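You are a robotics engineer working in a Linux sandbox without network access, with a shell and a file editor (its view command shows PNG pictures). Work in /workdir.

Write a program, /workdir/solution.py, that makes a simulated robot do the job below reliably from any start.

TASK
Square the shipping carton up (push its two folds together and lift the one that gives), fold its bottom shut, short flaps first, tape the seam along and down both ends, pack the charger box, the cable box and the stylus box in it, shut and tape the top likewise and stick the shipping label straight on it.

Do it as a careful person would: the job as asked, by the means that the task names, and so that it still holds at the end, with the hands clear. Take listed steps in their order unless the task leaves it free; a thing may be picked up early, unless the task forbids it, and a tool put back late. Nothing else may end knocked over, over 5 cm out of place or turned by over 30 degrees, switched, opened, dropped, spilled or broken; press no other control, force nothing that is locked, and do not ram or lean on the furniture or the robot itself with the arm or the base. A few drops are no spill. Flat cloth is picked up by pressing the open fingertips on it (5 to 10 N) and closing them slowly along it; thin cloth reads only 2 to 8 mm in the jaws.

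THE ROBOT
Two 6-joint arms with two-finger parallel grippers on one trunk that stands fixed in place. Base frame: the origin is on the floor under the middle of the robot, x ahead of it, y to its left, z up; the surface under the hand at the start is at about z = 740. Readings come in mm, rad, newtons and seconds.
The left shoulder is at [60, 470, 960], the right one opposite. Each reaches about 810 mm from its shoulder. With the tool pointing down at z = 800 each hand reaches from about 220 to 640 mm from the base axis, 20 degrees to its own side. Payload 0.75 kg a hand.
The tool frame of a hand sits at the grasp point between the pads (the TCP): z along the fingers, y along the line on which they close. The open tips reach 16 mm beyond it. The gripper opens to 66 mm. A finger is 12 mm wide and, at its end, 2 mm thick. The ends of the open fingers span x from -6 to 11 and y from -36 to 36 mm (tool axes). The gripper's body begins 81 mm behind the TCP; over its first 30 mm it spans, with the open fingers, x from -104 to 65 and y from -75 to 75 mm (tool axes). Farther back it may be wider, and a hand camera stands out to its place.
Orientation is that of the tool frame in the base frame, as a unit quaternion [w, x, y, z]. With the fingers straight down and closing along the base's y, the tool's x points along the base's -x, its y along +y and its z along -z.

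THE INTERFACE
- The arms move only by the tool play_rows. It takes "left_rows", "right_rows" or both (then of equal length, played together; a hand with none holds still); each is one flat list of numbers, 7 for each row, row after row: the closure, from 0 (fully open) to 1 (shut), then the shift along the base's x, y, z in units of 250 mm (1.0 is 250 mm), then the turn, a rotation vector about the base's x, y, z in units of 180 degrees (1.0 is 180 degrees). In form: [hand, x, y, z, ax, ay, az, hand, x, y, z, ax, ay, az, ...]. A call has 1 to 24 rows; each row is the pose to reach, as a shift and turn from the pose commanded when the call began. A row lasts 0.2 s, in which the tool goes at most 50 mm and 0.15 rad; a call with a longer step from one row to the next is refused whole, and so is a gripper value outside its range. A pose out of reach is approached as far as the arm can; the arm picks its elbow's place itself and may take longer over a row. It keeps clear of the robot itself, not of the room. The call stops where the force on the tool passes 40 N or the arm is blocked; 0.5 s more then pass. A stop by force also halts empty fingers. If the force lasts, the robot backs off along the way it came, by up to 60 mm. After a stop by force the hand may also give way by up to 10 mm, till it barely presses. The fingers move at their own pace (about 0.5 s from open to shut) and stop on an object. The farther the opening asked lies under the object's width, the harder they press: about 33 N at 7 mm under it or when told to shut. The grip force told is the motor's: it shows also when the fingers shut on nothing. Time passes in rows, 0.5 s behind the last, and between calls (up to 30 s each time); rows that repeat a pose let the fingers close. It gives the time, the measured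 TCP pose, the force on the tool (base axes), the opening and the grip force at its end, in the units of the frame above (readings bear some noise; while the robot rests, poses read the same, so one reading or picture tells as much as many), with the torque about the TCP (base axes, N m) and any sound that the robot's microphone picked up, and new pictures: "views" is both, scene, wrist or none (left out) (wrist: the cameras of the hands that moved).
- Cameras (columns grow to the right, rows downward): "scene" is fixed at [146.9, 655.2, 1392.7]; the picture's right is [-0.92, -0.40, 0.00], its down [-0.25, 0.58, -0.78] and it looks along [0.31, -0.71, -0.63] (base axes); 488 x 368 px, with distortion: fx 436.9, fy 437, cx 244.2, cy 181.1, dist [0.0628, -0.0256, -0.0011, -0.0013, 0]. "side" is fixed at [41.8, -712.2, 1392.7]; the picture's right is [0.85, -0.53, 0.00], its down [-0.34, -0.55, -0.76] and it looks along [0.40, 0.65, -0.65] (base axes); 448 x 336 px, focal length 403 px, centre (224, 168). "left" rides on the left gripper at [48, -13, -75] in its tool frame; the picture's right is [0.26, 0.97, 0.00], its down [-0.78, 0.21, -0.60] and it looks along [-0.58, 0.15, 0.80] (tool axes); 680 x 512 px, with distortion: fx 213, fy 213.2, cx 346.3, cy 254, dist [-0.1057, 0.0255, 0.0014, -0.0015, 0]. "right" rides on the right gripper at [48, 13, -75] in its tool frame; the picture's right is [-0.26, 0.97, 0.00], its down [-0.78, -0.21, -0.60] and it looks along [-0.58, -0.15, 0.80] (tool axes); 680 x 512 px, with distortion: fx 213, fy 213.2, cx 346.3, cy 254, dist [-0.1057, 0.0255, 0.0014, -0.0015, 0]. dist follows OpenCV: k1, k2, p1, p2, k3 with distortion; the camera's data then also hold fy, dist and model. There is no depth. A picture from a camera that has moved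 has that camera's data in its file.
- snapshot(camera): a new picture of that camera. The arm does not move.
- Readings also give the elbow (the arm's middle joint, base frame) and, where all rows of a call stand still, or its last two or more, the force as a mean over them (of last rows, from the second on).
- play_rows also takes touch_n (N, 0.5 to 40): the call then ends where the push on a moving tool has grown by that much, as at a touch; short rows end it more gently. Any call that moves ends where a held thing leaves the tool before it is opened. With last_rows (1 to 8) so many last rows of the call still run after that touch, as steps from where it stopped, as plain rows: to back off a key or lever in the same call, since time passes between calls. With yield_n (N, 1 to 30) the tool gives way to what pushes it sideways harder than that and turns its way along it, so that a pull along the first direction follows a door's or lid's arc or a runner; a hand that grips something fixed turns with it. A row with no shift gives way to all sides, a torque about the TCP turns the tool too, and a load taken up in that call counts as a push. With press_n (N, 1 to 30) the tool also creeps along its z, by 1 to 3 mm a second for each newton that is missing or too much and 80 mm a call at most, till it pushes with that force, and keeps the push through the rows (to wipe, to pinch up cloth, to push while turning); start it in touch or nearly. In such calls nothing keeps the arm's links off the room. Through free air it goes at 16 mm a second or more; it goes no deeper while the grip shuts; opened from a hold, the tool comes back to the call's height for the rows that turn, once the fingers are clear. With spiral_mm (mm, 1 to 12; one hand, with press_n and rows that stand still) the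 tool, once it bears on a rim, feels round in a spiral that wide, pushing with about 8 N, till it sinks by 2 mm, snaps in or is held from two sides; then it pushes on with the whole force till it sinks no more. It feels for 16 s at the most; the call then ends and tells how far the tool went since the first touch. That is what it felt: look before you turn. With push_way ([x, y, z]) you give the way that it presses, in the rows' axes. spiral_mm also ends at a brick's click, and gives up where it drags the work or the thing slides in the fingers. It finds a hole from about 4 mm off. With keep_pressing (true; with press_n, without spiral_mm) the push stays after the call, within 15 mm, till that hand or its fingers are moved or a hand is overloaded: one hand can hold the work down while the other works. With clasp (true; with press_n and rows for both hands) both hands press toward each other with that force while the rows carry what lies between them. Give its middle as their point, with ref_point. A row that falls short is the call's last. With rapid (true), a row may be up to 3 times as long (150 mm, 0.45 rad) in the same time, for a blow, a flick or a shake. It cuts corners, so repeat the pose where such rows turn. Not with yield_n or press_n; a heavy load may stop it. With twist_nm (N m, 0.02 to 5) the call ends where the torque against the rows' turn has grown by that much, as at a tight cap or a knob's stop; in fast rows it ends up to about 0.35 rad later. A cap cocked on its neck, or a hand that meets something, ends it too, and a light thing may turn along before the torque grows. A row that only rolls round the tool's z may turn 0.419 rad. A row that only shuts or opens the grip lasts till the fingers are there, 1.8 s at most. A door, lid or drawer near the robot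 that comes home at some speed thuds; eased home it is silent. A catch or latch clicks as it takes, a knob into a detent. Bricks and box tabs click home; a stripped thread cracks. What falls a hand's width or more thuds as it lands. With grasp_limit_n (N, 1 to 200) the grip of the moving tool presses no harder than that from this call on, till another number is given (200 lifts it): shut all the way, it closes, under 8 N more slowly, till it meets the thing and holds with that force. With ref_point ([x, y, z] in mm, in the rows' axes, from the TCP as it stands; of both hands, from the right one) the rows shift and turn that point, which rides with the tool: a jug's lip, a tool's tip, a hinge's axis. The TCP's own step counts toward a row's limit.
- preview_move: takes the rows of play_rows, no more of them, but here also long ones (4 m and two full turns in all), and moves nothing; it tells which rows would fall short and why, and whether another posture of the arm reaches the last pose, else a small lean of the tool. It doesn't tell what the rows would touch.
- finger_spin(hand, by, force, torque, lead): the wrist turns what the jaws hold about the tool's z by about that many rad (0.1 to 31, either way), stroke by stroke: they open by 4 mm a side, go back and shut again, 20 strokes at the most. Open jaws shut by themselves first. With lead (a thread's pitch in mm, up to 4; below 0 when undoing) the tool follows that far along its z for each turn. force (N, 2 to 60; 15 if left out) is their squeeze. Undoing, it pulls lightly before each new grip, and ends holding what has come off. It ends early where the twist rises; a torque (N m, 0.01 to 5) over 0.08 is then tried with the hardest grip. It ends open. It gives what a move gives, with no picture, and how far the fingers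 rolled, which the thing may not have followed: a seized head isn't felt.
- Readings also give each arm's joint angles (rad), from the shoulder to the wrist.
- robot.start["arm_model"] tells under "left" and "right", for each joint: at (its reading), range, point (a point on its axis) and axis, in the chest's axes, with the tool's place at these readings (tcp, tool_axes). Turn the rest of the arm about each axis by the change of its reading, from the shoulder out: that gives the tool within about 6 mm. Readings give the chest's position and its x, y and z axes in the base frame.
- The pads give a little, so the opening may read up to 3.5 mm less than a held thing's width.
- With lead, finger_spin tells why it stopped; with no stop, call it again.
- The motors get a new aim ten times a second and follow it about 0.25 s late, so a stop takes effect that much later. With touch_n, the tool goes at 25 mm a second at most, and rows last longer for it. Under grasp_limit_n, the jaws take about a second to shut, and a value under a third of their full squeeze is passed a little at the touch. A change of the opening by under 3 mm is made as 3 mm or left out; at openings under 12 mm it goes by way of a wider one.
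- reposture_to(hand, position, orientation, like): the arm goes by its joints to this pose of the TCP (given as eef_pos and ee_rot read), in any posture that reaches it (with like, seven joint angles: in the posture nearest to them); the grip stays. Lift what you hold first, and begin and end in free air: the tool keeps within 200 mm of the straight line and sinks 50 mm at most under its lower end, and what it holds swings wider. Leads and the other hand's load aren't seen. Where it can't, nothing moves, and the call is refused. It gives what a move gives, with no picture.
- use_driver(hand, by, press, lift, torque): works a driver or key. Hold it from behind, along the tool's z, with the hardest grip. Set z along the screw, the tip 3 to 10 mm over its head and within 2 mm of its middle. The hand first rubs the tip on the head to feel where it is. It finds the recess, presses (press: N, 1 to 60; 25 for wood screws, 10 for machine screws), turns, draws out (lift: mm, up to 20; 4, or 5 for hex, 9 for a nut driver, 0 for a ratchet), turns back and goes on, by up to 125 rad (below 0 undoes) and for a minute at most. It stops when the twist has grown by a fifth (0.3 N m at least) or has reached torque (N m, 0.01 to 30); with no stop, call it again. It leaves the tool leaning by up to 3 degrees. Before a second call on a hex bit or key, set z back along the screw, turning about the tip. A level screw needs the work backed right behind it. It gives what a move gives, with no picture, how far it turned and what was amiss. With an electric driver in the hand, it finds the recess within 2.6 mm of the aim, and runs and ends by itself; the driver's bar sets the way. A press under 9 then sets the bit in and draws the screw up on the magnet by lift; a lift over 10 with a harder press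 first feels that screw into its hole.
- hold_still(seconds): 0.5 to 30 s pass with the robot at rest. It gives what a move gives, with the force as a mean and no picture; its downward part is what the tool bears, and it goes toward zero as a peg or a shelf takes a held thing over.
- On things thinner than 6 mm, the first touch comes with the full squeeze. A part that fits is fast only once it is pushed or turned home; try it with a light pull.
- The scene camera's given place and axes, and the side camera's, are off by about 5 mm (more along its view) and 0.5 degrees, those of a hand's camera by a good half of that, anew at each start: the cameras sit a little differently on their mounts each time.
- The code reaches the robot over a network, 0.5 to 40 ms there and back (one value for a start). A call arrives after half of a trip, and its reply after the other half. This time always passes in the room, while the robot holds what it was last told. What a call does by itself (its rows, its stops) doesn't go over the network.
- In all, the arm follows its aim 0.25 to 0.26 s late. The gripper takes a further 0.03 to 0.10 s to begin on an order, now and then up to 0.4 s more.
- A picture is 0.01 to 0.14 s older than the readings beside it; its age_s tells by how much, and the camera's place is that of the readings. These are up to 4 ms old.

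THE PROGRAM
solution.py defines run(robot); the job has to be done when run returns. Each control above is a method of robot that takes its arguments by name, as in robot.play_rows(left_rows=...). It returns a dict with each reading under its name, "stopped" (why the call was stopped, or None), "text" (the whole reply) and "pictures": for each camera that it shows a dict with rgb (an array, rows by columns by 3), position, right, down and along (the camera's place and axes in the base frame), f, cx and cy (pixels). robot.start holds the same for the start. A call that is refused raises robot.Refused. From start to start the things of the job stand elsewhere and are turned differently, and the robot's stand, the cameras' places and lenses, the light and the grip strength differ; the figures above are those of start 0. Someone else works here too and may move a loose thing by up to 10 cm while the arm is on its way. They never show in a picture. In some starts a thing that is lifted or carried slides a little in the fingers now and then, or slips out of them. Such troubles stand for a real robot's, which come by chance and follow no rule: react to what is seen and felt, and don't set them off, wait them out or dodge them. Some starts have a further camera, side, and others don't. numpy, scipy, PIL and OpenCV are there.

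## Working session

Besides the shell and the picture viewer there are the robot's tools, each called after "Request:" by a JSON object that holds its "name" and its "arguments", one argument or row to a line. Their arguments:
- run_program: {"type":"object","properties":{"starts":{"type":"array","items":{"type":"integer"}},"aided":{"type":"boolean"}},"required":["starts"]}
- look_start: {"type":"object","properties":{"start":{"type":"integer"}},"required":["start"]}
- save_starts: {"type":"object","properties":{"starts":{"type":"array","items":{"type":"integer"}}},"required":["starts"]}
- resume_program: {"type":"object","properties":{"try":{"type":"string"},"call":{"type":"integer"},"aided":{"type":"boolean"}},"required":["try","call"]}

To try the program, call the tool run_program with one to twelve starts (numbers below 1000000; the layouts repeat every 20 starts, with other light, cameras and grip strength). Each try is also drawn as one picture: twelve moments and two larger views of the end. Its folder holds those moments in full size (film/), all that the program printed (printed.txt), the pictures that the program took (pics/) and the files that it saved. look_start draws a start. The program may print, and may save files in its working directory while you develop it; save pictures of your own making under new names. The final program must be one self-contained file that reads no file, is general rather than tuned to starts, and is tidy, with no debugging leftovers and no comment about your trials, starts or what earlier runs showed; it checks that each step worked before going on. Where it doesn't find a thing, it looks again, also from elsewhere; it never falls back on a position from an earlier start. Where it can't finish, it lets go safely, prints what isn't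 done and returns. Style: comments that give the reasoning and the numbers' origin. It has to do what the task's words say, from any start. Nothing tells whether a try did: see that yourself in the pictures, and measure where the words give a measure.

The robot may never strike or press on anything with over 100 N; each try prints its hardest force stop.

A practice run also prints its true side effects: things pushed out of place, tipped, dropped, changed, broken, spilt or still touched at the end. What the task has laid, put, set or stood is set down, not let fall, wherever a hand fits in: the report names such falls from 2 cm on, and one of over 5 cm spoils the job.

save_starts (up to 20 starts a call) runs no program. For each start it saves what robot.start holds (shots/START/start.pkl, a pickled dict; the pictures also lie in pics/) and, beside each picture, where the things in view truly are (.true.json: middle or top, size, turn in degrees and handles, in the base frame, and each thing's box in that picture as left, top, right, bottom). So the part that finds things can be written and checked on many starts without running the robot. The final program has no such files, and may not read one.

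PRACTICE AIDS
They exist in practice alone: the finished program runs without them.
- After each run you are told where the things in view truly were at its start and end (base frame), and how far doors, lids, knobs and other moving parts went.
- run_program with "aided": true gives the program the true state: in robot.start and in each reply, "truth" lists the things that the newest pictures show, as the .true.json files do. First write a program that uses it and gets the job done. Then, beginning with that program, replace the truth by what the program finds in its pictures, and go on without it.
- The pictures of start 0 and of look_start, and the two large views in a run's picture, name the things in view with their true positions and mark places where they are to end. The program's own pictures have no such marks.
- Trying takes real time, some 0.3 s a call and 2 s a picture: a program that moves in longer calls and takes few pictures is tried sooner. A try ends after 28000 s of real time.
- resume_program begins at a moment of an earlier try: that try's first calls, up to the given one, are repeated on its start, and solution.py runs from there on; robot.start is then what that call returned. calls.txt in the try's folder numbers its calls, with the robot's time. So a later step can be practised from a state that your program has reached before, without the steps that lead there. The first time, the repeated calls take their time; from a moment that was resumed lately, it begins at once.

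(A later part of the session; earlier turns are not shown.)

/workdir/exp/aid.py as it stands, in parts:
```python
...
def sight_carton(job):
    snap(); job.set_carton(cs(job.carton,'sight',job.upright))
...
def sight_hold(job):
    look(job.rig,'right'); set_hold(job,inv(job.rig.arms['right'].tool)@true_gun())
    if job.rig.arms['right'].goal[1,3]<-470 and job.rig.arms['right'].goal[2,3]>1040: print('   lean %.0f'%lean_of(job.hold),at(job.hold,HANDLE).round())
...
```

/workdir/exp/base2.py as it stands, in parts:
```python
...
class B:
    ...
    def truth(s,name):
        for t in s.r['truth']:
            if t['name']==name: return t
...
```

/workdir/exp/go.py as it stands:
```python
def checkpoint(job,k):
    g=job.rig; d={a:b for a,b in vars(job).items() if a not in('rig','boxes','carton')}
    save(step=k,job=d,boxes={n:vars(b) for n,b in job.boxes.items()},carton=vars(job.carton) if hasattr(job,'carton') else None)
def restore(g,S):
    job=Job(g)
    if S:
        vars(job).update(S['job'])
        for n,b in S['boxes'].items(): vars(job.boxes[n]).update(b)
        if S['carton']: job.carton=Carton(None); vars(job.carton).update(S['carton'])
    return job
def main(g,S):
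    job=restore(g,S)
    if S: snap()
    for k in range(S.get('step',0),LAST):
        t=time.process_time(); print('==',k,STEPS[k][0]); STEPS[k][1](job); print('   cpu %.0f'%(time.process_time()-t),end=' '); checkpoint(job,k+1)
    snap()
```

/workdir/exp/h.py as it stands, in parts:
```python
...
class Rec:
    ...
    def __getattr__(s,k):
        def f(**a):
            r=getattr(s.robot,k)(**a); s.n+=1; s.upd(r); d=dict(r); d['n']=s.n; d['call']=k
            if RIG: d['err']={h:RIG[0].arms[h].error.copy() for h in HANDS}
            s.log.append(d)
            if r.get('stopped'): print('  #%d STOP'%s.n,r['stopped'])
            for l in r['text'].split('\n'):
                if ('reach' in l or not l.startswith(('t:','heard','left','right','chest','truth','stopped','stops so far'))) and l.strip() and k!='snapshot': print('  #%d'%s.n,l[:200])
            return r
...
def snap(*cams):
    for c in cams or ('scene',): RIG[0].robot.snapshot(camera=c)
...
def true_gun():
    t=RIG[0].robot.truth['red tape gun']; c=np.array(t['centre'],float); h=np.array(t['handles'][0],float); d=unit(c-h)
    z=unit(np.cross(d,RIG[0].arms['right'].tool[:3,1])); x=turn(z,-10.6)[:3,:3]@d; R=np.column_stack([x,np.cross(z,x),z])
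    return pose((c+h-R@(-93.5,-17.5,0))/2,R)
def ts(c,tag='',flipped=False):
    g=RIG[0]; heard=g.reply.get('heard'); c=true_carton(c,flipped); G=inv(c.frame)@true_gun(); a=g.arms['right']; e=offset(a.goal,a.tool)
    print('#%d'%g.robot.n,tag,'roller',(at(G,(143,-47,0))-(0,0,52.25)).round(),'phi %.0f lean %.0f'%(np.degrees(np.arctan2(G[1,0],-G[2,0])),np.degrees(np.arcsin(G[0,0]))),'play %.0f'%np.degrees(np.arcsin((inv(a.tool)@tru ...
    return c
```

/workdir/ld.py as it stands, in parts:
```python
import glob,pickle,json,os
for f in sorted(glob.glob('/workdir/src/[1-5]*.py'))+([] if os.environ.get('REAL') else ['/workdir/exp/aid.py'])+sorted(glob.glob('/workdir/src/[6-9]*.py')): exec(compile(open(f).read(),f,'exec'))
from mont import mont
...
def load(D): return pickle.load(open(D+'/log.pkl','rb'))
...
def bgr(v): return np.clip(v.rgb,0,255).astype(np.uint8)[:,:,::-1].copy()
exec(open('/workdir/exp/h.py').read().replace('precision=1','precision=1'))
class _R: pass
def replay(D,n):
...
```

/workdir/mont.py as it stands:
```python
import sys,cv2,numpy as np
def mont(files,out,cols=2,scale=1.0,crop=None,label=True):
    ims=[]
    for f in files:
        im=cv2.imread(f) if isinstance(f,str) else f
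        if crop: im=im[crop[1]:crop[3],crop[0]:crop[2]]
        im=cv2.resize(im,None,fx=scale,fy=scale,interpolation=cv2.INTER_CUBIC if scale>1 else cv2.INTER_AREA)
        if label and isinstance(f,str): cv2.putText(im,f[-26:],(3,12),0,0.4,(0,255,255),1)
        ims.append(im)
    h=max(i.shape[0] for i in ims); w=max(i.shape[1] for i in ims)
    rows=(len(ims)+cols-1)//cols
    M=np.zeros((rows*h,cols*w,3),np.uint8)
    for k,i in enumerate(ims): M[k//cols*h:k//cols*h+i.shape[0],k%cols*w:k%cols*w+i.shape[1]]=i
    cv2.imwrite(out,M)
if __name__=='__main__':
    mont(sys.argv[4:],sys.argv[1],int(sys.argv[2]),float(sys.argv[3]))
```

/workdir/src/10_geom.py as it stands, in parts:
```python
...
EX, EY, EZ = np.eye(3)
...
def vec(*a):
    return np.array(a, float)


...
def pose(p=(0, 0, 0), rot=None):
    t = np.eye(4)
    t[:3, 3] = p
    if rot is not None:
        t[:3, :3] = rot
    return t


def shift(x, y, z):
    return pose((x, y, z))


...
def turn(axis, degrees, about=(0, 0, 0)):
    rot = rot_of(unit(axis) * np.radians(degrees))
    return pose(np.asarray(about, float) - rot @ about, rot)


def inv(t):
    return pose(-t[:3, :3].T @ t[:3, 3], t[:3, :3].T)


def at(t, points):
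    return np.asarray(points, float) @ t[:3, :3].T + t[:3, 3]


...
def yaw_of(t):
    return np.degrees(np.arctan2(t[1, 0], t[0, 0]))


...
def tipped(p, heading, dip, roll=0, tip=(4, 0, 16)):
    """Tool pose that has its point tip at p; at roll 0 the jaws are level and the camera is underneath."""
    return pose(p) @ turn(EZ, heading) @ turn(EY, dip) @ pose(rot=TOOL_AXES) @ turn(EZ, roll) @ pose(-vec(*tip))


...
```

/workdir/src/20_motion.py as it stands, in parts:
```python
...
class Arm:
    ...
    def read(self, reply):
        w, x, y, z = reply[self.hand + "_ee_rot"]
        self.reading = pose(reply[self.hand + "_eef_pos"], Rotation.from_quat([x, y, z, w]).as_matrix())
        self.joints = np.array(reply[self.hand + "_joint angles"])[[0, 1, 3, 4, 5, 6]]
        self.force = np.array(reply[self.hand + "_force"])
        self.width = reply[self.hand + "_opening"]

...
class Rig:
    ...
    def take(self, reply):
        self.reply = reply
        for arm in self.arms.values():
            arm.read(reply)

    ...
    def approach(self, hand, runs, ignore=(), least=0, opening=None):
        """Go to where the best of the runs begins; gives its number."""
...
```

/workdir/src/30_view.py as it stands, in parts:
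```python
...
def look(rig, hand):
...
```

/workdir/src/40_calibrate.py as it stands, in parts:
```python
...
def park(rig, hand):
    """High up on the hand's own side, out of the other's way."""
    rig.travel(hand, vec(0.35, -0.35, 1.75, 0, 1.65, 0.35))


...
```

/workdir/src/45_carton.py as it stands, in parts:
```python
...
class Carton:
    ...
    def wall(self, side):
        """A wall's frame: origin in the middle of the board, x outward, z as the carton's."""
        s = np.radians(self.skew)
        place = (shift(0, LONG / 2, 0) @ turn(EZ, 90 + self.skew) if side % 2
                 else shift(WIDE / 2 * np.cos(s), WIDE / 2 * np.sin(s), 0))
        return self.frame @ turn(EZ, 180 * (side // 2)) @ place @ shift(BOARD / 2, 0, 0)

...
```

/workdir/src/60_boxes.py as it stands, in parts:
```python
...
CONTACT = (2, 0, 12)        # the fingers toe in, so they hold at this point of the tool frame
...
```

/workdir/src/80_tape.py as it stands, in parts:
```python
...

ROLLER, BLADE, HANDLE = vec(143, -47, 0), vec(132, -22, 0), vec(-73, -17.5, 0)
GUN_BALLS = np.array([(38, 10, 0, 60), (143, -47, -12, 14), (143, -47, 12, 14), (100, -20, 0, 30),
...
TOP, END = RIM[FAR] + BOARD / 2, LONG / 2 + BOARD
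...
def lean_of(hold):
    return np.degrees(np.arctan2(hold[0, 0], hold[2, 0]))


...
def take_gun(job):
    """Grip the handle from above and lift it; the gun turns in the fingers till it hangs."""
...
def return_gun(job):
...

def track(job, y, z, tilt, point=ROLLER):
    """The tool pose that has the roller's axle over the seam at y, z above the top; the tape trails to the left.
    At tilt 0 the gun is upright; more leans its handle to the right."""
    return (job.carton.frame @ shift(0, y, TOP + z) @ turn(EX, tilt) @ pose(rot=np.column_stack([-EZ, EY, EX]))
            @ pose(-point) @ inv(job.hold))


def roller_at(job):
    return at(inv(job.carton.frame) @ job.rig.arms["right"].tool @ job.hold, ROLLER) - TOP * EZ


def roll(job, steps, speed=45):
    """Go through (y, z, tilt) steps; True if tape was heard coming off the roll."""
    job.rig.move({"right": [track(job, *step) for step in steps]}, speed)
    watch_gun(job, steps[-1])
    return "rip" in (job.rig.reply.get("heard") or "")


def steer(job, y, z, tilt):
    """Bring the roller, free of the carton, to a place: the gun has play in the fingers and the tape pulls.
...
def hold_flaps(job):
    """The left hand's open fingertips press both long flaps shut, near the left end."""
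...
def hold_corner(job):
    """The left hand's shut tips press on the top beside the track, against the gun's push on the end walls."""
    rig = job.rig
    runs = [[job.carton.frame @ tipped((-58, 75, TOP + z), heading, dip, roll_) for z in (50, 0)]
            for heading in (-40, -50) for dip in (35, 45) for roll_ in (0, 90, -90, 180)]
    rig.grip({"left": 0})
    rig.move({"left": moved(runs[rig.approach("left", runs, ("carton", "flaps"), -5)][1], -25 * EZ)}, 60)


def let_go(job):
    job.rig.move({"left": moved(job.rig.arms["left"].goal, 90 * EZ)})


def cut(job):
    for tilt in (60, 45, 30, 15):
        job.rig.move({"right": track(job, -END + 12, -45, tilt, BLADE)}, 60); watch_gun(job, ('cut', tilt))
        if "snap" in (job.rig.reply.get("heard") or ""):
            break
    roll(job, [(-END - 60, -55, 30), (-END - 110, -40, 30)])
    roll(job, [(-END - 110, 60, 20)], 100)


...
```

View /workdir/v/a.png

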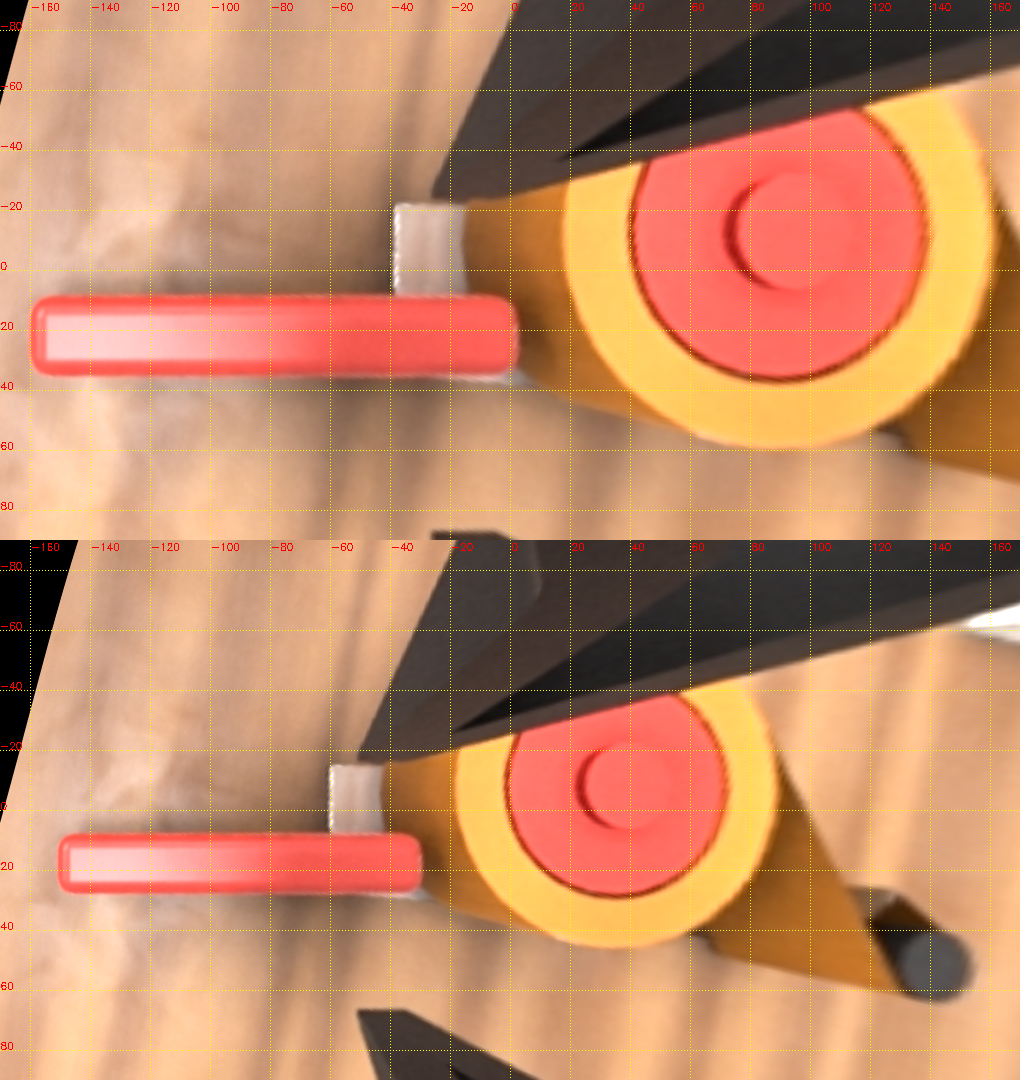

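```bash
cd /workdir
python3 - <<'E'
s=open('src/80_tape.py').read()
a=s.index('def track(job'); b=s.index('def roller_at(job)')
s=s[:a]+'''def track(job, y, z, tilt, twist=0):
    """The tool pose that has the roller's axle over the seam at y, z above the top; the tape trails to the left.
    At tilt 0 the gun is upright; more leans its handle to the right. A twist of the hand about the handle
    presses the roller to the right."""
    return (job.carton.frame @ shift(0, y, TOP + z) @ turn(EX, tilt) @ pose(rot=np.column_stack([-EZ, EY, EX]))
            @ pose(-ROLLER) @ turn(EZ, -twist, HANDLE) @ inv(job.hold))


'''+s[b:]
a=s.index('def cut(job)')
s=s[:a]+'''def along_top(job, start, tilt):
    """The tape's drag keeps the roller some 30 mm behind the hand, so the last stretch goes by sight."""
    roll(job, [((start - END) / 2, -4, (tilt + 20) / 2), (-END + 4, -4, 20)])
    sight_hold(job)
    roll(job, [(-END + 2, -4, 20)])


def down_right_end(job):
    roll(job, [(-END - 12, 10, 30), (-END - 30, 6, 40), (-END - 30, -6, 78)], 60)
    _, dy, dz = steer(job, -END - 21, -4, 78)
    roll(job, [(-END + 2 + dy, -4 + dz, 78)])
    roll(job, [(-END + 2 + dy, -50 + dz, 78)])
    # The tape parts when the gun is tipped and drawn away.
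    for away in (130, 170, 210):
        roll(job, [(-END - away, -45, 40)], 70)
        if heard(job, "snap"):
            break
    roll(job, [(-END - 110, 60, 20)], 100)


def up_left_end(job):
    roll(job, [(0, 60, 0), (END + 40, 35, 0)], 120)
    _, dy, dz = steer(job, END + 32, -48, 0)
    hold_corner(job)
    for twist in range(6, 25, 3):
        if roll(job, [(END + 8 + dy, -48 + dz, 0, twist)]):
            break
    roll(job, [(END + 8 + dy, -48 + dz, 0, twist + 2), (END + 8 + dy, -4 + dz, 0, twist + 2)])
    roll(job, [(END + 8 + dy, 15 + dz, 0, twist + 2), (END - 8 + dy, 15 + dz, 0, twist)])
    roll(job, [(END - 8 + dy, -4, 0, twist - 3)])
    sight_carton(job)


def tape(job):
    """A first strip from the middle frees the left hand; the second runs from end wall to end wall."""
    rig = job.rig
    park(rig, "left")
    take_gun(job)
    sight_carton(job)
    hold_flaps(job)
    roll(job, [(-END - 60, 90, 25), (0, 45, 25)], 120)
    steer(job, 0, 30, 25)
    roll(job, [(0, -4, 25)])
    along_top(job, 0, 25)
    down_right_end(job)
    let_go(job)
    sight_carton(job)
    park(rig, "left"); checkpoint(job,5)
    up_left_end(job)
    along_top(job, END - 40, 0)
    down_right_end(job)
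    let_go(job)
    park(rig, "left")
    return_gun(job)
    inspect(job)
'''
s=s.replace('''    return "rip" in (job.rig.reply.get("heard") or "")
''','''    return heard(job, "rip")
''').replace('''def roll(job, steps''','''def heard(job, sound):
    return sound in (job.rig.reply.get("heard") or "")


def roll(job, steps''')
s=s.replace('ROLLER, BLADE, HANDLE = vec(143, -47, 0), vec(132, -22, 0), vec(-73, -17.5, 0)','ROLLER, HANDLE = vec(142, -50, 0), vec(-73, -17.5, 0)')
s=s.replace('.goal, 90 * EZ)})\n\n\ndef along','.goal, 90 * EZ)})\n\n\ndef along')
s=s.replace('[1], -25 * EZ)}, 60)','[1], -32 * EZ)}, 60)')
open('src/80_tape.py','w').write(s)
s=open('exp/h.py').read().replace('(143,-47,0))-(0,0,52.25)','(142,-50,0))-(0,0,52.25)').replace("'C',c.frame[:2,3].round(),heard","'C',c.frame[:2,3].round(),round(yaw_of(c.frame)),heard")
open('exp/h.py','w').write(s)
open('exp/aid.py','a').write('''def inspect(job):
    g=job.rig; park(g,'right'); F=job.carton.frame
    g.approach('left',[[F@tipped((0,230,TOP+60),-90,dip,r)] for dip in(25,35) for r in(0,180)]); look(g,'left'); snap(); park(g,'left')
''')
E
grep -n "BLADE" src/*.py; ./go 7 runs/058_start13/state_221.pkl
```

```text
(no output)
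```

Request:
{"name": "resume_program", "arguments": {
  "try": "058_start13",
  "call": 221,
  "aided": true
}}

```text
start 13: the program ran to its end; ended at 477 s after 37 calls; force stops 0; side effects: ship carton front bottom is still touched; picture: runs/061_start13/film.png
truly, at the start (base frame, mm): shipping carton middle [425.0, -175.0, 742.0], turned -90.0 degrees; charger box middle [427.0, 10.0, 758.0], turned 13.0 degrees; shipping carton inside top [380.0, -175.0, 818.0], turned -90.0 degrees; cable box middle [434.0, 150.0, 752.0], turned 140.0 degrees; stylus box middle [329.0, 128.0, 751.0], turned 106.0 degrees; shipping label middle [535.0, 95.0, 815.0], turned -90.0 degrees; shipping carton left bottom flap middle [340.0, -140.0, 748.0], turned to 0.0 degrees (shut 90.0, open 0.0); shipping carton front bottom flap middle [336.0, -175.0, 742.0], turned to 0.0 degrees (shut 90.0, open 0.0); shipping carton left wall middle [425.0, -140.0, 748.0], turned to 2.0 degrees (shut 90.0, open 0.0); shipping carton back bottom flap middle [336.0, -325.0, 751.0], turned to 0.0 degrees (shut 90.0, open 0.0); shipping carton back wall middle [425.0, -325.0, 751.0], turned to 178.0 degrees (shut 90.0, open 0.0); shipping carton right bottom flap middle [340.0, -360.0, 744.0], turned to -0.0 degrees (shut 90.0, open 0.0); shipping carton left top flap middle [510.0, -140.0, 748.0], turned to 0.0 degrees (shut 90.0, open 0.0); shipping carton front top flap middle [514.0, -175.0, 742.0], turned to 0.0 degrees (shut 90.0, open 0.0); shipping carton right wall middle [425.0, -360.0, 744.0], turned to 2.0 degrees (shut 90.0, open 0.0); shipping carton back top flap middle [514.0, -325.0, 751.0], turned to 0.0 degrees (shut 90.0, open 0.0)
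truly, at the end (base frame, mm): shipping carton middle [272.0, -229.0, 866.0], turned -80.0 degrees; charger box middle [378.0, 238.0, 758.0], turned 44.0 degrees; shipping carton inside top [347.0, -215.0, 911.0], turned -80.0 degrees; cable box middle [434.0, 150.0, 752.0], turned 140.0 degrees; stylus box middle [280.0, 201.0, 751.0], turned 90.0 degrees; shipping label middle [535.0, 95.0, 815.0], turned -90.0 degrees; shipping carton left bottom flap middle [335.0, -141.0, 912.0], turned to 91.6 degrees (shut 90.0, open 0.0); shipping carton left wall middle [328.0, -104.0, 866.0], turned to 91.0 degrees (shut 90.0, open 0.0); shipping carton back bottom flap middle [385.0, -206.0, 917.0], turned to 90.4 degrees (shut 90.0, open 0.0); shipping carton front bottom flap middle [309.0, -222.0, 917.0], turned to 90.4 degrees (shut 90.0, open 0.0); shipping carton back wall middle [423.0, -199.0, 866.0], turned to 89.0 degrees (shut 90.0, open 0.0); shipping carton right bottom flap middle [359.0, -287.0, 911.0], turned to 92.7 degrees (shut 90.0, open 0.0); shipping carton left top flap middle [328.0, -104.0, 782.0], turned to 0.0 degrees (shut 90.0, open 0.0); shipping carton back top flap middle [422.0, -199.0, 778.0], turned to 0.6 degrees (shut 90.0, open 0.0); shipping carton front top flap middle [272.0, -228.0, 778.0], turned to 0.6 degrees (shut 90.0, open 0.0); shipping carton right wall middle [367.0, -324.0, 866.0], turned to 91.0 degrees (shut 90.0, open 0.0)
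truly, parts that move: shipping carton left bottom flap turns from 90 (shut) to 0 (open) degrees: 0 at the start, 0 to 91.6 on the way, 91.6 at the end; shipping carton front bottom flap turns from 90 (shut) to 0 (open) degrees: 0 at the start, 0 to 90.5 on the way, 90.4 at the end; shipping carton left wall turns from 90 (shut) to 0 (open) degrees: 2 at the start, 2 to 91 on the way, 91 at the end; shipping carton back bottom flap turns from 90 (shut) to 0 (open) degrees: 0 at the start, 0 to 90.4 on the way, 90.4 at the end; shipping carton back wall turns from 90 (shut) to 0 (open) degrees: 178 at the start, 89 to 178 on the way, 89 at the end; shipping carton right bottom flap turns from 90 (shut) to 0 (open) degrees: -0 at the start, -0 to 92.7 on the way, 92.7 at the end; shipping carton left top flap turns from 90 (shut) to 0 (open) degrees: 0 at the start, 0 to 0 on the way, 0 at the end; shipping carton front top flap turns from 90 (shut) to 0 (open) degrees: 0 at the start, 0 to 0.6 on the way, 0.6 at the end
EXC
```

```bash
cd /workdir && ./o
```

```text
runs/061_start13
== 5 taping the bottom
   approach right 0 of 1 gap 131 [-0.4  0.2  2.  -0.   1.  -0.6]
   lean 15 [ 5. -1. 14.]
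   lean 17 [ 5. -1. 14.]
   lean 42 [ 6. -0. 13.]
#19 sight l e[-1  1  4] F[3 0 0] r e[ 0 -1 -6] F[ -7   1 -12] C [ 348 -216  866] [ 0  0 10] skew 1 [[52, 88, 52, 93], [1, 0, 0, 0]] mf1
   approach left 2 of 4 gap 144 [ 1.1  0.7  0.9  0.3  0.8 -0.5]
#26 (0, 45, 25) roller [ 1. -3. 40.] phi 25 lean -0 play 0 e [ 2. -1. -5.] C [ 348. -216.] 10 
#28 ('steer', 0, 30, 25) roller [ 1. -3. 24.] phi 24 lean -1 play -0 e [ 2.  1. -4.] C [ 348. -216.] 10 
#30 ('steer', 0, 30, 25) roller [-5. -3. 27.] phi 24 lean -1 play -1 e [ 1.  1. -7.] C [ 348. -216.] 10 
#32 ('steer', 0, 30, 25) roller [-1. -3. 32.] phi 25 lean -0 play -0 e [ 1. -1. -5.] C [ 348. -216.] 10 
#33 (0, -4, 25) roller [ 7.  5. 12.] phi 27 lean 2 play -0 e [-1. -1. 14.] C [ 348. -216.] 10 rip
#34 (-109, -4, 20) roller [  5. -87.  12.] phi 25 lean 1 play 2 e [-1.  3. 11.] C [ 347. -216.] 10 rip, rip
#36 (-111, -4, 20) roller [ 10. -96.  12.] phi 23 lean 2 play 3 e [-1.  3. 13.] C [ 347. -216.] 10 rip
  #37 STOP stopped in row 21 (right hand): the held thing left the tool; the commanded pose is now the measured one
Traceback (most recent call last):
  File "solution.py", line 1661, in run
    try: main(g,S)
         ~~~~^^^^^
  File "solution.py", line 1718, in main
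    t=time.process_time(); print('==',k,STEPS[k][0]); STEPS[k][1](job); print('   cpu %.0f'%(time.process_time()-t),end=' '); checkpoint(job,k+1)
                                                      ~~~~~~~~~~~^^^^^
  File "solution.py", line 1455, in tape
    down_right_end(job)
    ~~~~~~~~~~~~~~^^^^^
  File "solution.py", line 1419, in down_right_end
    roll(job, [(-END - 12, 10, 30), (-END - 30, 6, 40), (-END - 30, -6, 78)], 60)
    ~~~~^^^^^^^^^^^^^^^^^^^^^^^^^^^^^^^^^^^^^^^^^^^^^^^^^^^^^^^^^^^^^^^^^^^^^^^^^
  File "solution.py", line 1365, in roll
    job.rig.move({"right": [track(job, *step) for step in steps]}, speed)
    ~~~~~~~~~~~~^^^^^^^^^^^^^^^^^^^^^^^^^^^^^^^^^^^^^^^^^^^^^^^^^^^^^^^^^
  File "solution.py", line 456, in move
    raise Failed("a move was stopped (%s)" % (self.reply["stopped"] or "out of reach"))
<run_path>.Failed: a move was stopped (stopped in row 21 (right hand): the held thing left the tool; the commanded pose is now the measured one)
```

View /workdir/runs/061_start13/film.png

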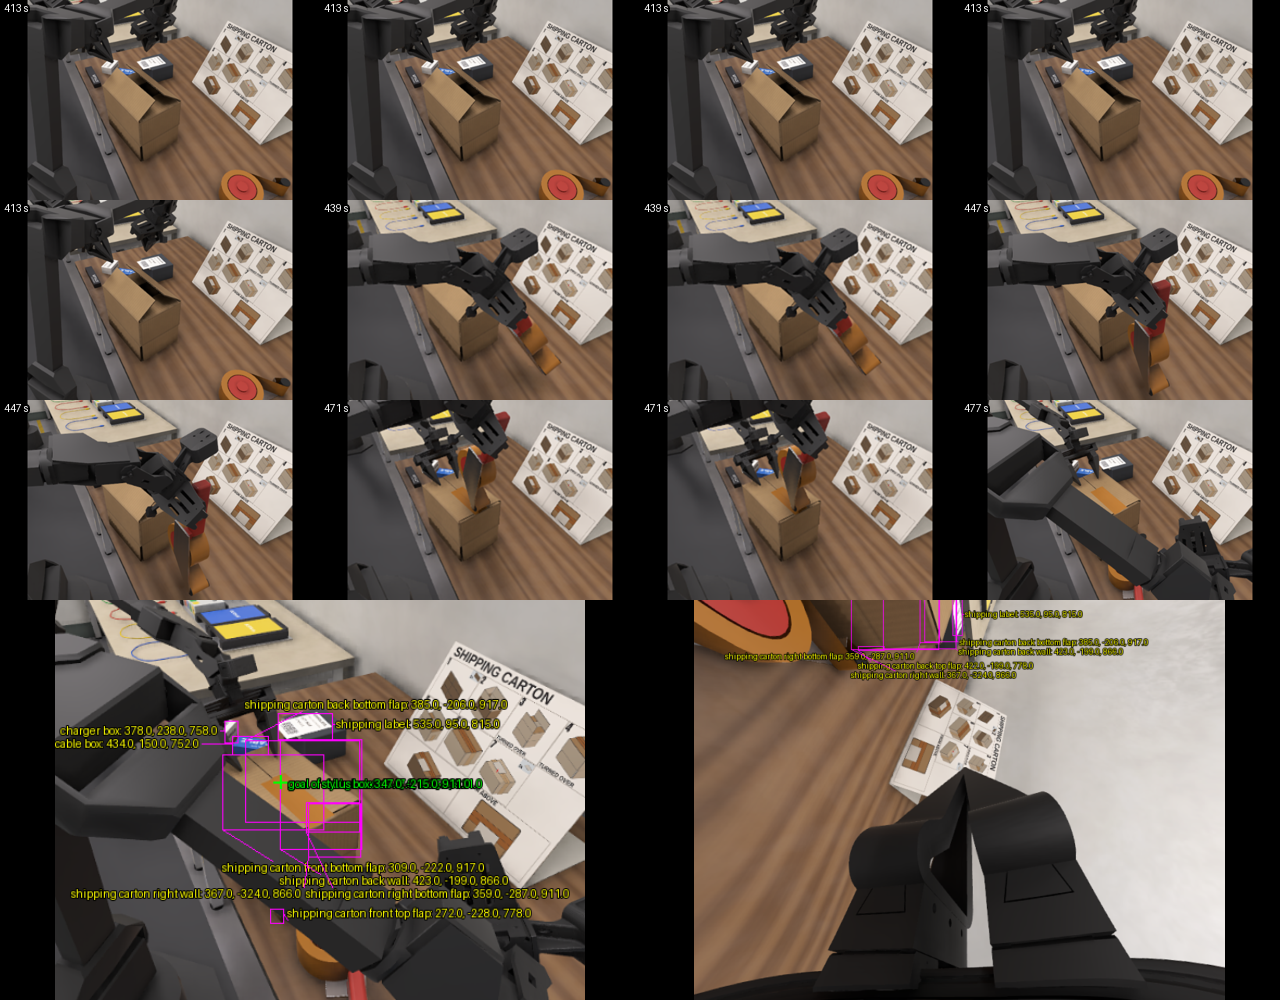

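```bash
cd /workdir && python3 - <<'E'
import pickle
L=pickle.load(open('runs/061_start13/log.pkl','rb'))
print(L[-1]['text'][:1200])
print([ (t['name'],t['centre'],t['tilt'],t.get('handles')) for t in L[-1]['truth'] if 'gun' in t['name']])
print([(d['n'],d.get('right_opening'),d.get('right_finger_force')) for d in L if d.get('right_opening')])
E
```

```text
t: 476.6
left_eef_pos: [331.9, -147.3, 936.1]
left_ee_rot: [0.323, 0.605, 0.684, -0.247]
left_force: [0.1, -0.3, 0.2]
left_torque: [0.21, 0.09, -0.12]
left_opening: 65.9
left_finger_force: 0.0
left_joint angles: [1.094, 0.712, 0.0, 1.124, 0.421, 0.529, -0.632]
left_elbow: [169.9, 255.9, 1148.0]
right_eef_pos: [401.9, -547.2, 1021.7]
right_ee_rot: [0.253, 0.116, 0.793, 0.541]
right_force: [-0.9, 0.8, -0.6]
right_torque: [0.05, -0.03, -0.06]
right_opening: 0.0
right_finger_force: 25.0
right_joint angles: [-0.785, 0.103, 0.0, 2.084, 1.218, 1.564, -0.935]
right_elbow: [123.8, -534.1, 1252.0]
right joints allow a turn about the tool's z of: [3.84, -2.094]
chest position: [0.2, -0.1, 960.0]
chest axes: [[1.0, 0.0, 0.0], [0.0, 1.0, 0.0], [0.0, 0.0, 1.0]]
heard: snap
stops so far: 1, the hardest at 40 N
stopped in row 21 (right hand): the held thing left the tool; the commanded pose is now the measured one
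[('red tape gun', [332.0, -453.0, 769.0], 0, [[309.0, -546.0, 769.0]])]
[(3, 50.4, 0.2), (4, 50.4, 0.1), (5, 50.4, 0.0), (7, 50.4, 0.1), (8, 50.4, 0.0), (9, 50.4, 0.1), (10, 50.4, 0.1), (11, 21.6, 32.1), (12, 21.6, 31.7), (13, 21.6, 31.8), (15, 21.6, 32.6), (17, 21.6, 32.4), (20, 21.6, 32.6), (21, 21.6, 31.5), (22, 21.6, 32.4), (23, 21.6, 31.9), (24, 21.6, 32.0), (25, 21.6, 32.2), (26, 21.6, 31.9), (27, 21.6, 32.2), (29, 21.6, 32.4), (31, 21.6, 32.4), (33, 21.6, 31.9), (34, 22.0, 32.1), (36, 22.0, 32.3)]
```

```bash
cd /workdir && cat > /tmp/a.py <<'E'
import sys; sys.path.insert(0,'/workdir')
from ld import *
for D in sys.argv[1:]:
    L=load(D); o=[]
    g=replay(D,2+ (L[1]['call']=='snapshot')) if 0 else None
    for n in range(9,len(L)+1):
        d=L[n-1]
        if 'right_eef_pos' not in d: continue
        if g is None: g=replay(D,n)
        g.take(d)
        t=[t for t in d['truth'] if 'gun' in t['name']]
        if not t or not 15<d['right_opening']<35: continue
        g.robot.truth['red tape gun']=t[0]; a=g.arms['right']
        H=inv(a.tool)@true_gun(); c=at(inv(H),CONTACT)
        o.append('%d:l%.0f p%.0f (%.0f,%.0f) w%.1f'%(n,lean_of(H),np.degrees(np.arcsin(H[1,0])),c[0],c[2],a.width))
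    print(D,' | '.join(o))
E
python3 /tmp/a.py runs/060_start13 runs/061_start13
```

```text
runs/060_start13 10:l-90 p-1 (-73,-1) w21.6 | 11:l-47 p0 (-73,0) w21.6 | 12:l3 p0 (-74,1) w21.6 | 14:l27 p-0 (-76,1) w21.6 | 16:l28 p-0 (-75,1) w21.6 | 18:l56 p-0 (-76,1) w21.6 | 19:l55 p-0 (-76,1) w21.6 | 21:l55 p-0 (-76,1) w21.6 | 23:l56 p-0 (-76,1) w21.6 | 25:l55 p-0 (-76,1) w21.6 | 27:l36 p0 (-76,1) w21.6 | 28:l37 p-0 (-76,1) w21.6 | 31:l36 p-0 (-76,2) w21.6 | 32:l37 p-0 (-76,2) w21.6 | 33:l37 p-0 (-76,1) w21.6 | 34:l37 p-0 (-76,1) w21.6 | 35:l37 p-0 (-76,1) w21.6 | 36:l36 p-0 (-76,2) w21.6 | 38:l37 p-0 (-76,1) w21.6 | 40:l36 p-0 (-75,1) w21.6 | 42:l37 p-0 (-76,2) w21.6 | 43:l36 p3 (-75,1) w22.0 | 44:l36 p-1 (-75,1) w21.6 | 45:l36 p-0 (-76,1) w21.6 | 47:l36 p-1 (-75,1) w21.6 | 49:l36 p-2 (-75,1) w22.0 | 50:l36 p-3 (-75,2) w22.0 | 51:l36 p-3 (-76,2) w22.0 | 52:l36 p-3 (-76,1) w22.0 | 53:l37 p-3 (-76,2) w22.0 | 54:l37 p-3 (-75,2) w22.0 | 55:l37 p-3 (-76,2) w22.0 | 56:l36 p-3 (-76,2) w22.0 | 57:l36 p-3 (-76,2) w22.0 | 59:l37 p-3 (-76,1) w22.0 | 60:l37 p-3 (-76,1) w22.0 | 61:l36 p-3 (-77,2) w22.0 | 63:l36 p-3 (-76,2) w22.0 | 65:l36 p-3 (-76,2) w22.0 | 66:l36 p-3 (-77,1) w22.0 | 67:l36 p-3 (-76,1) w22.0 | 68:l36 p-3 (-76,1) w22.0 | 69:l36 p-2 (-76,1) w22.0 | 70:l36 p-3 (-76,2) w22.0 | 71:l36 p-3 (-76,2) w22.0 | 72:l36 p-0 (-77,1) w21.6 | 73:l36 p2 (-77,2) w22.0 | 74:l36 p4 (-78,1) w22.3 | 75:l36 p5 (-78,1) w22.7 | 76:l36 p5 (-78,2) w22.7 | 77:l36 p5 (-78,2) w22.7 | 78:l35 p1 (-78,1) w21.6 | 79:l36 p1 (-78,2) w21.6 | 81:l35 p0 (-79,2) w21.6 | 83:l36 p0 (-78,2) w21.6 | 85:l35 p0 (-78,2) w21.6 | 87:l36 p1 (-78,1) w22.0 | 88:l34 p5 (-79,2) w22.7 | 89:l33 p6 (-79,1) w22.7 | 90:l33 p-1 (-79,2) w21.6 | 91:l33 p-1 (-79,2) w21.6 | 93:l33 p-2 (-79,1) w22.0 | 95:l33 p-2 (-79,1) w22.0 | 97:l33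 p-2 (-79,1) w22.0 | 99:l31 p-6 (-79,1) w22.7 | 100:l31 p-6 (-79,1) w22.7 | 101:l30 p-6 (-79,1) w22.7 | 102:l31 p-6 (-79,1) w22.7 | 103:l31 p-6 (-79,1) w22.7 | 104:l31 p-6 (-79,1) w22.7 | 105:l31 p-6 (-79,1) w22.7 | 106:l31 p-3 (-79,2) w22.0 | 107:l31 p-3 (-79,1) w22.0 | 108:l31 p-3 (-80,2) w22.0 | 109:l33 p-2 (-80,2) w22.0 | 110:l33 p-1 (-80,1) w21.6 | 111:l-72 p-0 (-79,0) w22.0 | 112:l-87 p0 (-79,-0) w22.0
runs/061_start13 11:l-90 p-0 (-74,-0) w21.6 | 12:l-44 p1 (-74,1) w21.6 | 13:l15 p0 (-76,2) w21.6 | 15:l17 p0 (-75,2) w21.6 | 17:l41 p-0 (-77,3) w21.6 | 20:l41 p-0 (-77,2) w21.6 | 21:l41 p-0 (-76,2) w21.6 | 22:l41 p-0 (-77,2) w21.6 | 23:l42 p-0 (-77,2) w21.6 | 24:l42 p-0 (-77,2) w21.6 | 25:l42 p-0 (-76,3) w21.6 | 26:l41 p0 (-77,3) w21.6 | 27:l41 p-0 (-77,3) w21.6 | 29:l41 p-1 (-76,2) w21.6 | 31:l41 p0 (-76,3) w21.6 | 33:l41 p-0 (-76,3) w21.6 | 34:l42 p2 (-76,3) w22.0 | 36:l41 p3 (-76,2) w22.0
```

Request:
{"name": "resume_program", "arguments": {
  "try": "058_start13",
  "call": 221,
  "aided": true
}}

```text
start 13: the program ran to its end; ended at 479 s after 38 calls; force stops 0; side effects: ship carton front bottom is still touched; ship gun is still touched; picture: runs/062_start13/film.png
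truly, at the start (base frame, mm): shipping carton middle [425.0, -175.0, 742.0], turned -90.0 degrees; charger box middle [427.0, 10.0, 758.0], turned 13.0 degrees; shipping carton inside top [380.0, -175.0, 818.0], turned -90.0 degrees; cable box middle [434.0, 150.0, 752.0], turned 140.0 degrees; stylus box middle [329.0, 128.0, 751.0], turned 106.0 degrees; shipping label middle [535.0, 95.0, 815.0], turned -90.0 degrees; shipping carton left bottom flap middle [340.0, -140.0, 748.0], turned to 0.0 degrees (shut 90.0, open 0.0); shipping carton front bottom flap middle [336.0, -175.0, 742.0], turned to 0.0 degrees (shut 90.0, open 0.0); shipping carton left wall middle [425.0, -140.0, 748.0], turned to 2.0 degrees (shut 90.0, open 0.0); shipping carton back bottom flap middle [336.0, -325.0, 751.0], turned to 0.0 degrees (shut 90.0, open 0.0); shipping carton back wall middle [425.0, -325.0, 751.0], turned to 178.0 degrees (shut 90.0, open 0.0); shipping carton right bottom flap middle [340.0, -360.0, 744.0], turned to -0.0 degrees (shut 90.0, open 0.0); shipping carton left top flap middle [510.0, -140.0, 748.0], turned to 0.0 degrees (shut 90.0, open 0.0); shipping carton front top flap middle [514.0, -175.0, 742.0], turned to 0.0 degrees (shut 90.0, open 0.0); shipping carton right wall middle [425.0, -360.0, 744.0], turned to 2.0 degrees (shut 90.0, open 0.0); shipping carton back top flap middle [514.0, -325.0, 751.0], turned to 0.0 degrees (shut 90.0, open 0.0)
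truly, at the end (base frame, mm): shipping carton middle [272.0, -227.0, 866.0], turned -79.0 degrees; charger box middle [378.0, 238.0, 758.0], turned 44.0 degrees; shipping carton inside top [347.0, -212.0, 911.0], turned -79.0 degrees; cable box middle [434.0, 150.0, 752.0], turned 140.0 degrees; stylus box middle [280.0, 201.0, 751.0], turned 90.0 degrees; shipping label middle [535.0, 95.0, 815.0], turned -90.0 degrees; shipping carton left bottom flap middle [334.0, -138.0, 912.0], turned to 92.3 degrees (shut 90.0, open 0.0); shipping carton back bottom flap middle [385.0, -202.0, 917.0], turned to 90.4 degrees (shut 90.0, open 0.0); shipping carton left wall middle [326.0, -101.0, 866.0], turned to 91.0 degrees (shut 90.0, open 0.0); shipping carton front bottom flap middle [310.0, -219.0, 917.0], turned to 90.5 degrees (shut 90.0, open 0.0); shipping carton back wall middle [422.0, -195.0, 866.0], turned to 89.0 degrees (shut 90.0, open 0.0); shipping carton right bottom flap middle [360.0, -283.0, 911.0], turned to 93.7 degrees (shut 90.0, open 0.0); shipping carton left top flap middle [326.0, -101.0, 782.0], turned to 0.0 degrees (shut 90.0, open 0.0); shipping carton back top flap middle [422.0, -195.0, 778.0], turned to 0.1 degrees (shut 90.0, open 0.0); shipping carton front top flap middle [273.0, -226.0, 778.0], turned to 1.0 degrees (shut 90.0, open 0.0); shipping carton right wall middle [368.0, -321.0, 866.0], turned to 91.0 degrees (shut 90.0, open 0.0)
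truly, parts that move: shipping carton left bottom flap turns from 90 (shut) to 0 (open) degrees: 0 at the start, 0 to 92.3 on the way, 92.3 at the end; shipping carton front bottom flap turns from 90 (shut) to 0 (open) degrees: 0 at the start, 0 to 90.5 on the way, 90.5 at the end; shipping carton left wall turns from 90 (shut) to 0 (open) degrees: 2 at the start, 2 to 91 on the way, 91 at the end; shipping carton back bottom flap turns from 90 (shut) to 0 (open) degrees: 0 at the start, 0 to 90.4 on the way, 90.4 at the end; shipping carton back wall turns from 90 (shut) to 0 (open) degrees: 178 at the start, 89 to 178 on the way, 89 at the end; shipping carton right bottom flap turns from 90 (shut) to 0 (open) degrees: -0 at the start, -0 to 93.7 on the way, 93.7 at the end; shipping carton left top flap turns from 90 (shut) to 0 (open) degrees: 0 at the start, 0 to 0 on the way, 0 at the end; shipping carton front top flap turns from 90 (shut) to 0 (open) degrees: 0 at the start, 0 to 1.1 on the way, 1 at the end
EXC
```

```bash
cd /workdir; ./o
```

```text
runs/062_start13
== 5 taping the bottom
   approach right 0 of 1 gap 131 [-0.4  0.2  2.  -0.   1.  -0.6]
   lean 9 [ 4. -1. 13.]
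   lean 26 [ 4. -1. 13.]
   lean 28 [ 4. -1. 13.]
   lean 49 [ 5. -1. 12.]
#23 sight l e[-1  1  4] F[ 3 -1 -1] r e[ 1  1 -6] F[ -8   0 -12] C [ 348 -216  866] [ 0  0 10] skew 1 [[52, 88, 52, 93], [1, 0, 0, 0]] mf1
   approach left 2 of 4 gap 144 [ 1.1  0.7  0.9  0.3  0.8 -0.5]
#27 (0, 45, 25) roller [-1. -3. 38.] phi 24 lean -1 play -0 e [ 3.  2. -6.] C [ 348. -216.] 10 
#29 ('steer', 0, 30, 25) roller [ 1. -4. 23.] phi 23 lean -1 play -0 e [ 3.  2. -5.] C [ 348. -216.] 10 
#31 ('steer', 0, 30, 25) roller [-5. -4. 28.] phi 24 lean -1 play -0 e [ 2.  1. -6.] C [ 348. -216.] 10 
#33 ('steer', 0, 30, 25) roller [-1. -3. 28.] phi 24 lean -0 play -0 e [ 2.  2. -7.] C [ 348. -216.] 10 
#34 (0, -4, 25) roller [ 5.  7. 11.] phi 27 lean 1 play -0 e [ 2.  1. 12.] C [ 348. -216.] 10 rip
#35 (-109, -4, 20) roller [  6. -91.  11.] phi 24 lean 1 play 1 e [-1.  3. 10.] C [ 347. -216.] 10 rip, rip
#37 (-111, -4, 20) roller [  9. -97.  11.] phi 23 lean 2 play 2 e [-0.  3. 12.] C [ 347. -216.] 10 rip
  #38 STOP stopped in row 20 (right hand): the held thing left the tool; the commanded pose is now the measured one
Traceback (most recent call last):
  File "solution.py", line 1661, in run
    try: main(g,S)
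         ~~~~^^^^^
  File "solution.py", line 1718, in main
    t=time.process_time(); print('==',k,STEPS[k][0]); STEPS[k][1](job); print('   cpu %.0f'%(time.process_time()-t),end=' '); checkpoint(job,k+1)
                                                      ~~~~~~~~~~~^^^^^
  File "solution.py", line 1455, in tape
    down_right_end(job)
    ~~~~~~~~~~~~~~^^^^^
  File "solution.py", line 1419, in down_right_end
    roll(job, [(-END - 12, 10, 30), (-END - 30, 6, 40), (-END - 30, -6, 78)], 60)
    ~~~~^^^^^^^^^^^^^^^^^^^^^^^^^^^^^^^^^^^^^^^^^^^^^^^^^^^^^^^^^^^^^^^^^^^^^^^^^
  File "solution.py", line 1365, in roll
    job.rig.move({"right": [track(job, *step) for step in steps]}, speed)
    ~~~~~~~~~~~~^^^^^^^^^^^^^^^^^^^^^^^^^^^^^^^^^^^^^^^^^^^^^^^^^^^^^^^^^
  File "solution.py", line 456, in move
    raise Failed("a move was stopped (%s)" % (self.reply["stopped"] or "out of reach"))
<run_path>.Failed: a move was stopped (stopped in row 20 (right hand): the held thing left the tool; the commanded pose is now the measured one)
```

```bash
cd /workdir; python3 - <<'E'
import pickle
L=pickle.load(open('runs/062_start13/log.pkl','rb'))
print('\n'.join(l for l in L[-1]['text'].split('\n') if not l.startswith(('left','chest','truth'))))
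print([ (t['name'],t['centre'],t['tilt'],t.get('handles')) for t in L[-1]['truth'] if 'gun' in t['name']])
E
```

```text
t: 479.4
right_eef_pos: [398.6, -533.7, 1033.1]
right_ee_rot: [0.317, 0.139, 0.788, 0.508]
right_force: [-1.1, 1.3, -0.4]
right_torque: [0.05, -0.07, -0.05]
right_opening: 0.0
right_finger_force: 24.9
right_joint angles: [-0.775, -0.035, 0.0, 2.218, 1.311, 1.442, -0.986]
right_elbow: [94.9, -504.0, 1262.0]
right joints allow a turn about the tool's z of: [4.014, -1.92]
heard: snap, thud
stops so far: 1, the hardest at 40 N
stopped in row 20 (right hand): the held thing left the tool; the commanded pose is now the measured one
[('red tape gun', [281.0, -506.0, 775.0], 10, [[196.0, -545.0, 759.0]])]
```

View /workdir/runs/062_start13/film.png

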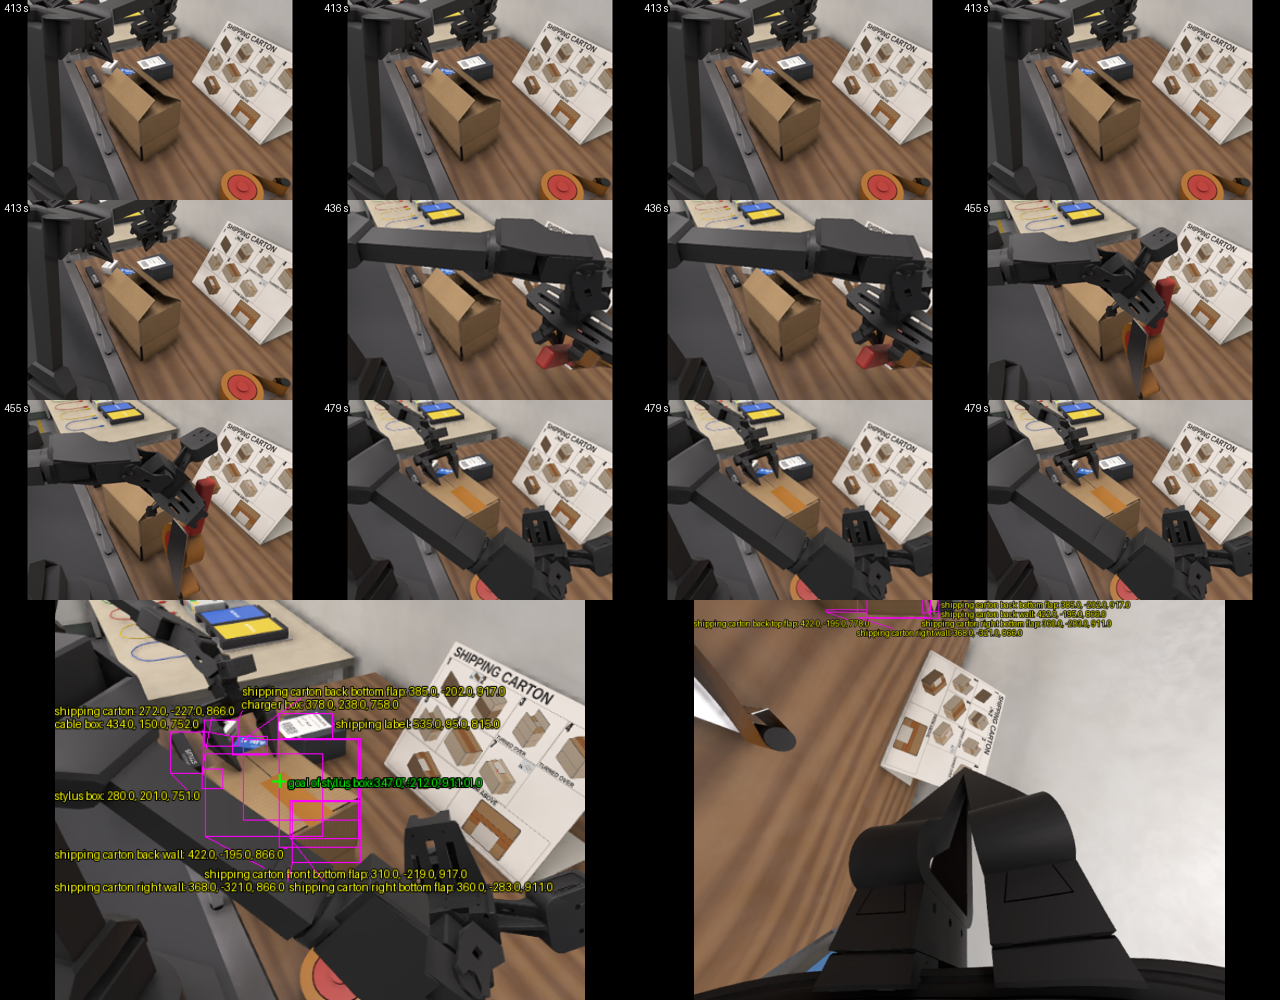

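```bash
cd /workdir && cat > exp/x1.py <<'E'
def main(g,S):
    job=restore(g,S); snap(); rig=g
    park(rig, "left"); take_gun(job); sight_carton(job); hold_flaps(job)
    roll(job, [(-END - 60, 90, 25), (0, 45, 25)], 120)
    steer(job, 0, 30, 25); checkpoint(job,5)
    roll(job, [(0, -4, 25)])
    along_top(job, 0, 25); checkpoint(job,5)
    for s in [(-END - 12, 10, 30), (-END - 30, 6, 40)]+[(-END-30,6-12*k/7,40+38*k/7) for k in range(1,8)]:
        roll(job,[s],60); a=g.arms['right']; H=inv(a.tool)@true_gun(); print('      w',a.width,'lean %.0f'%lean_of(H),at(inv(H),CONTACT).round(),a.force.round(),a.joints)
        look(g,'right'); look(g,'left')
E
MORE=exp/x1.py ./go 7 runs/058_start13/state_221.pkl
```

```text
(no output)
```

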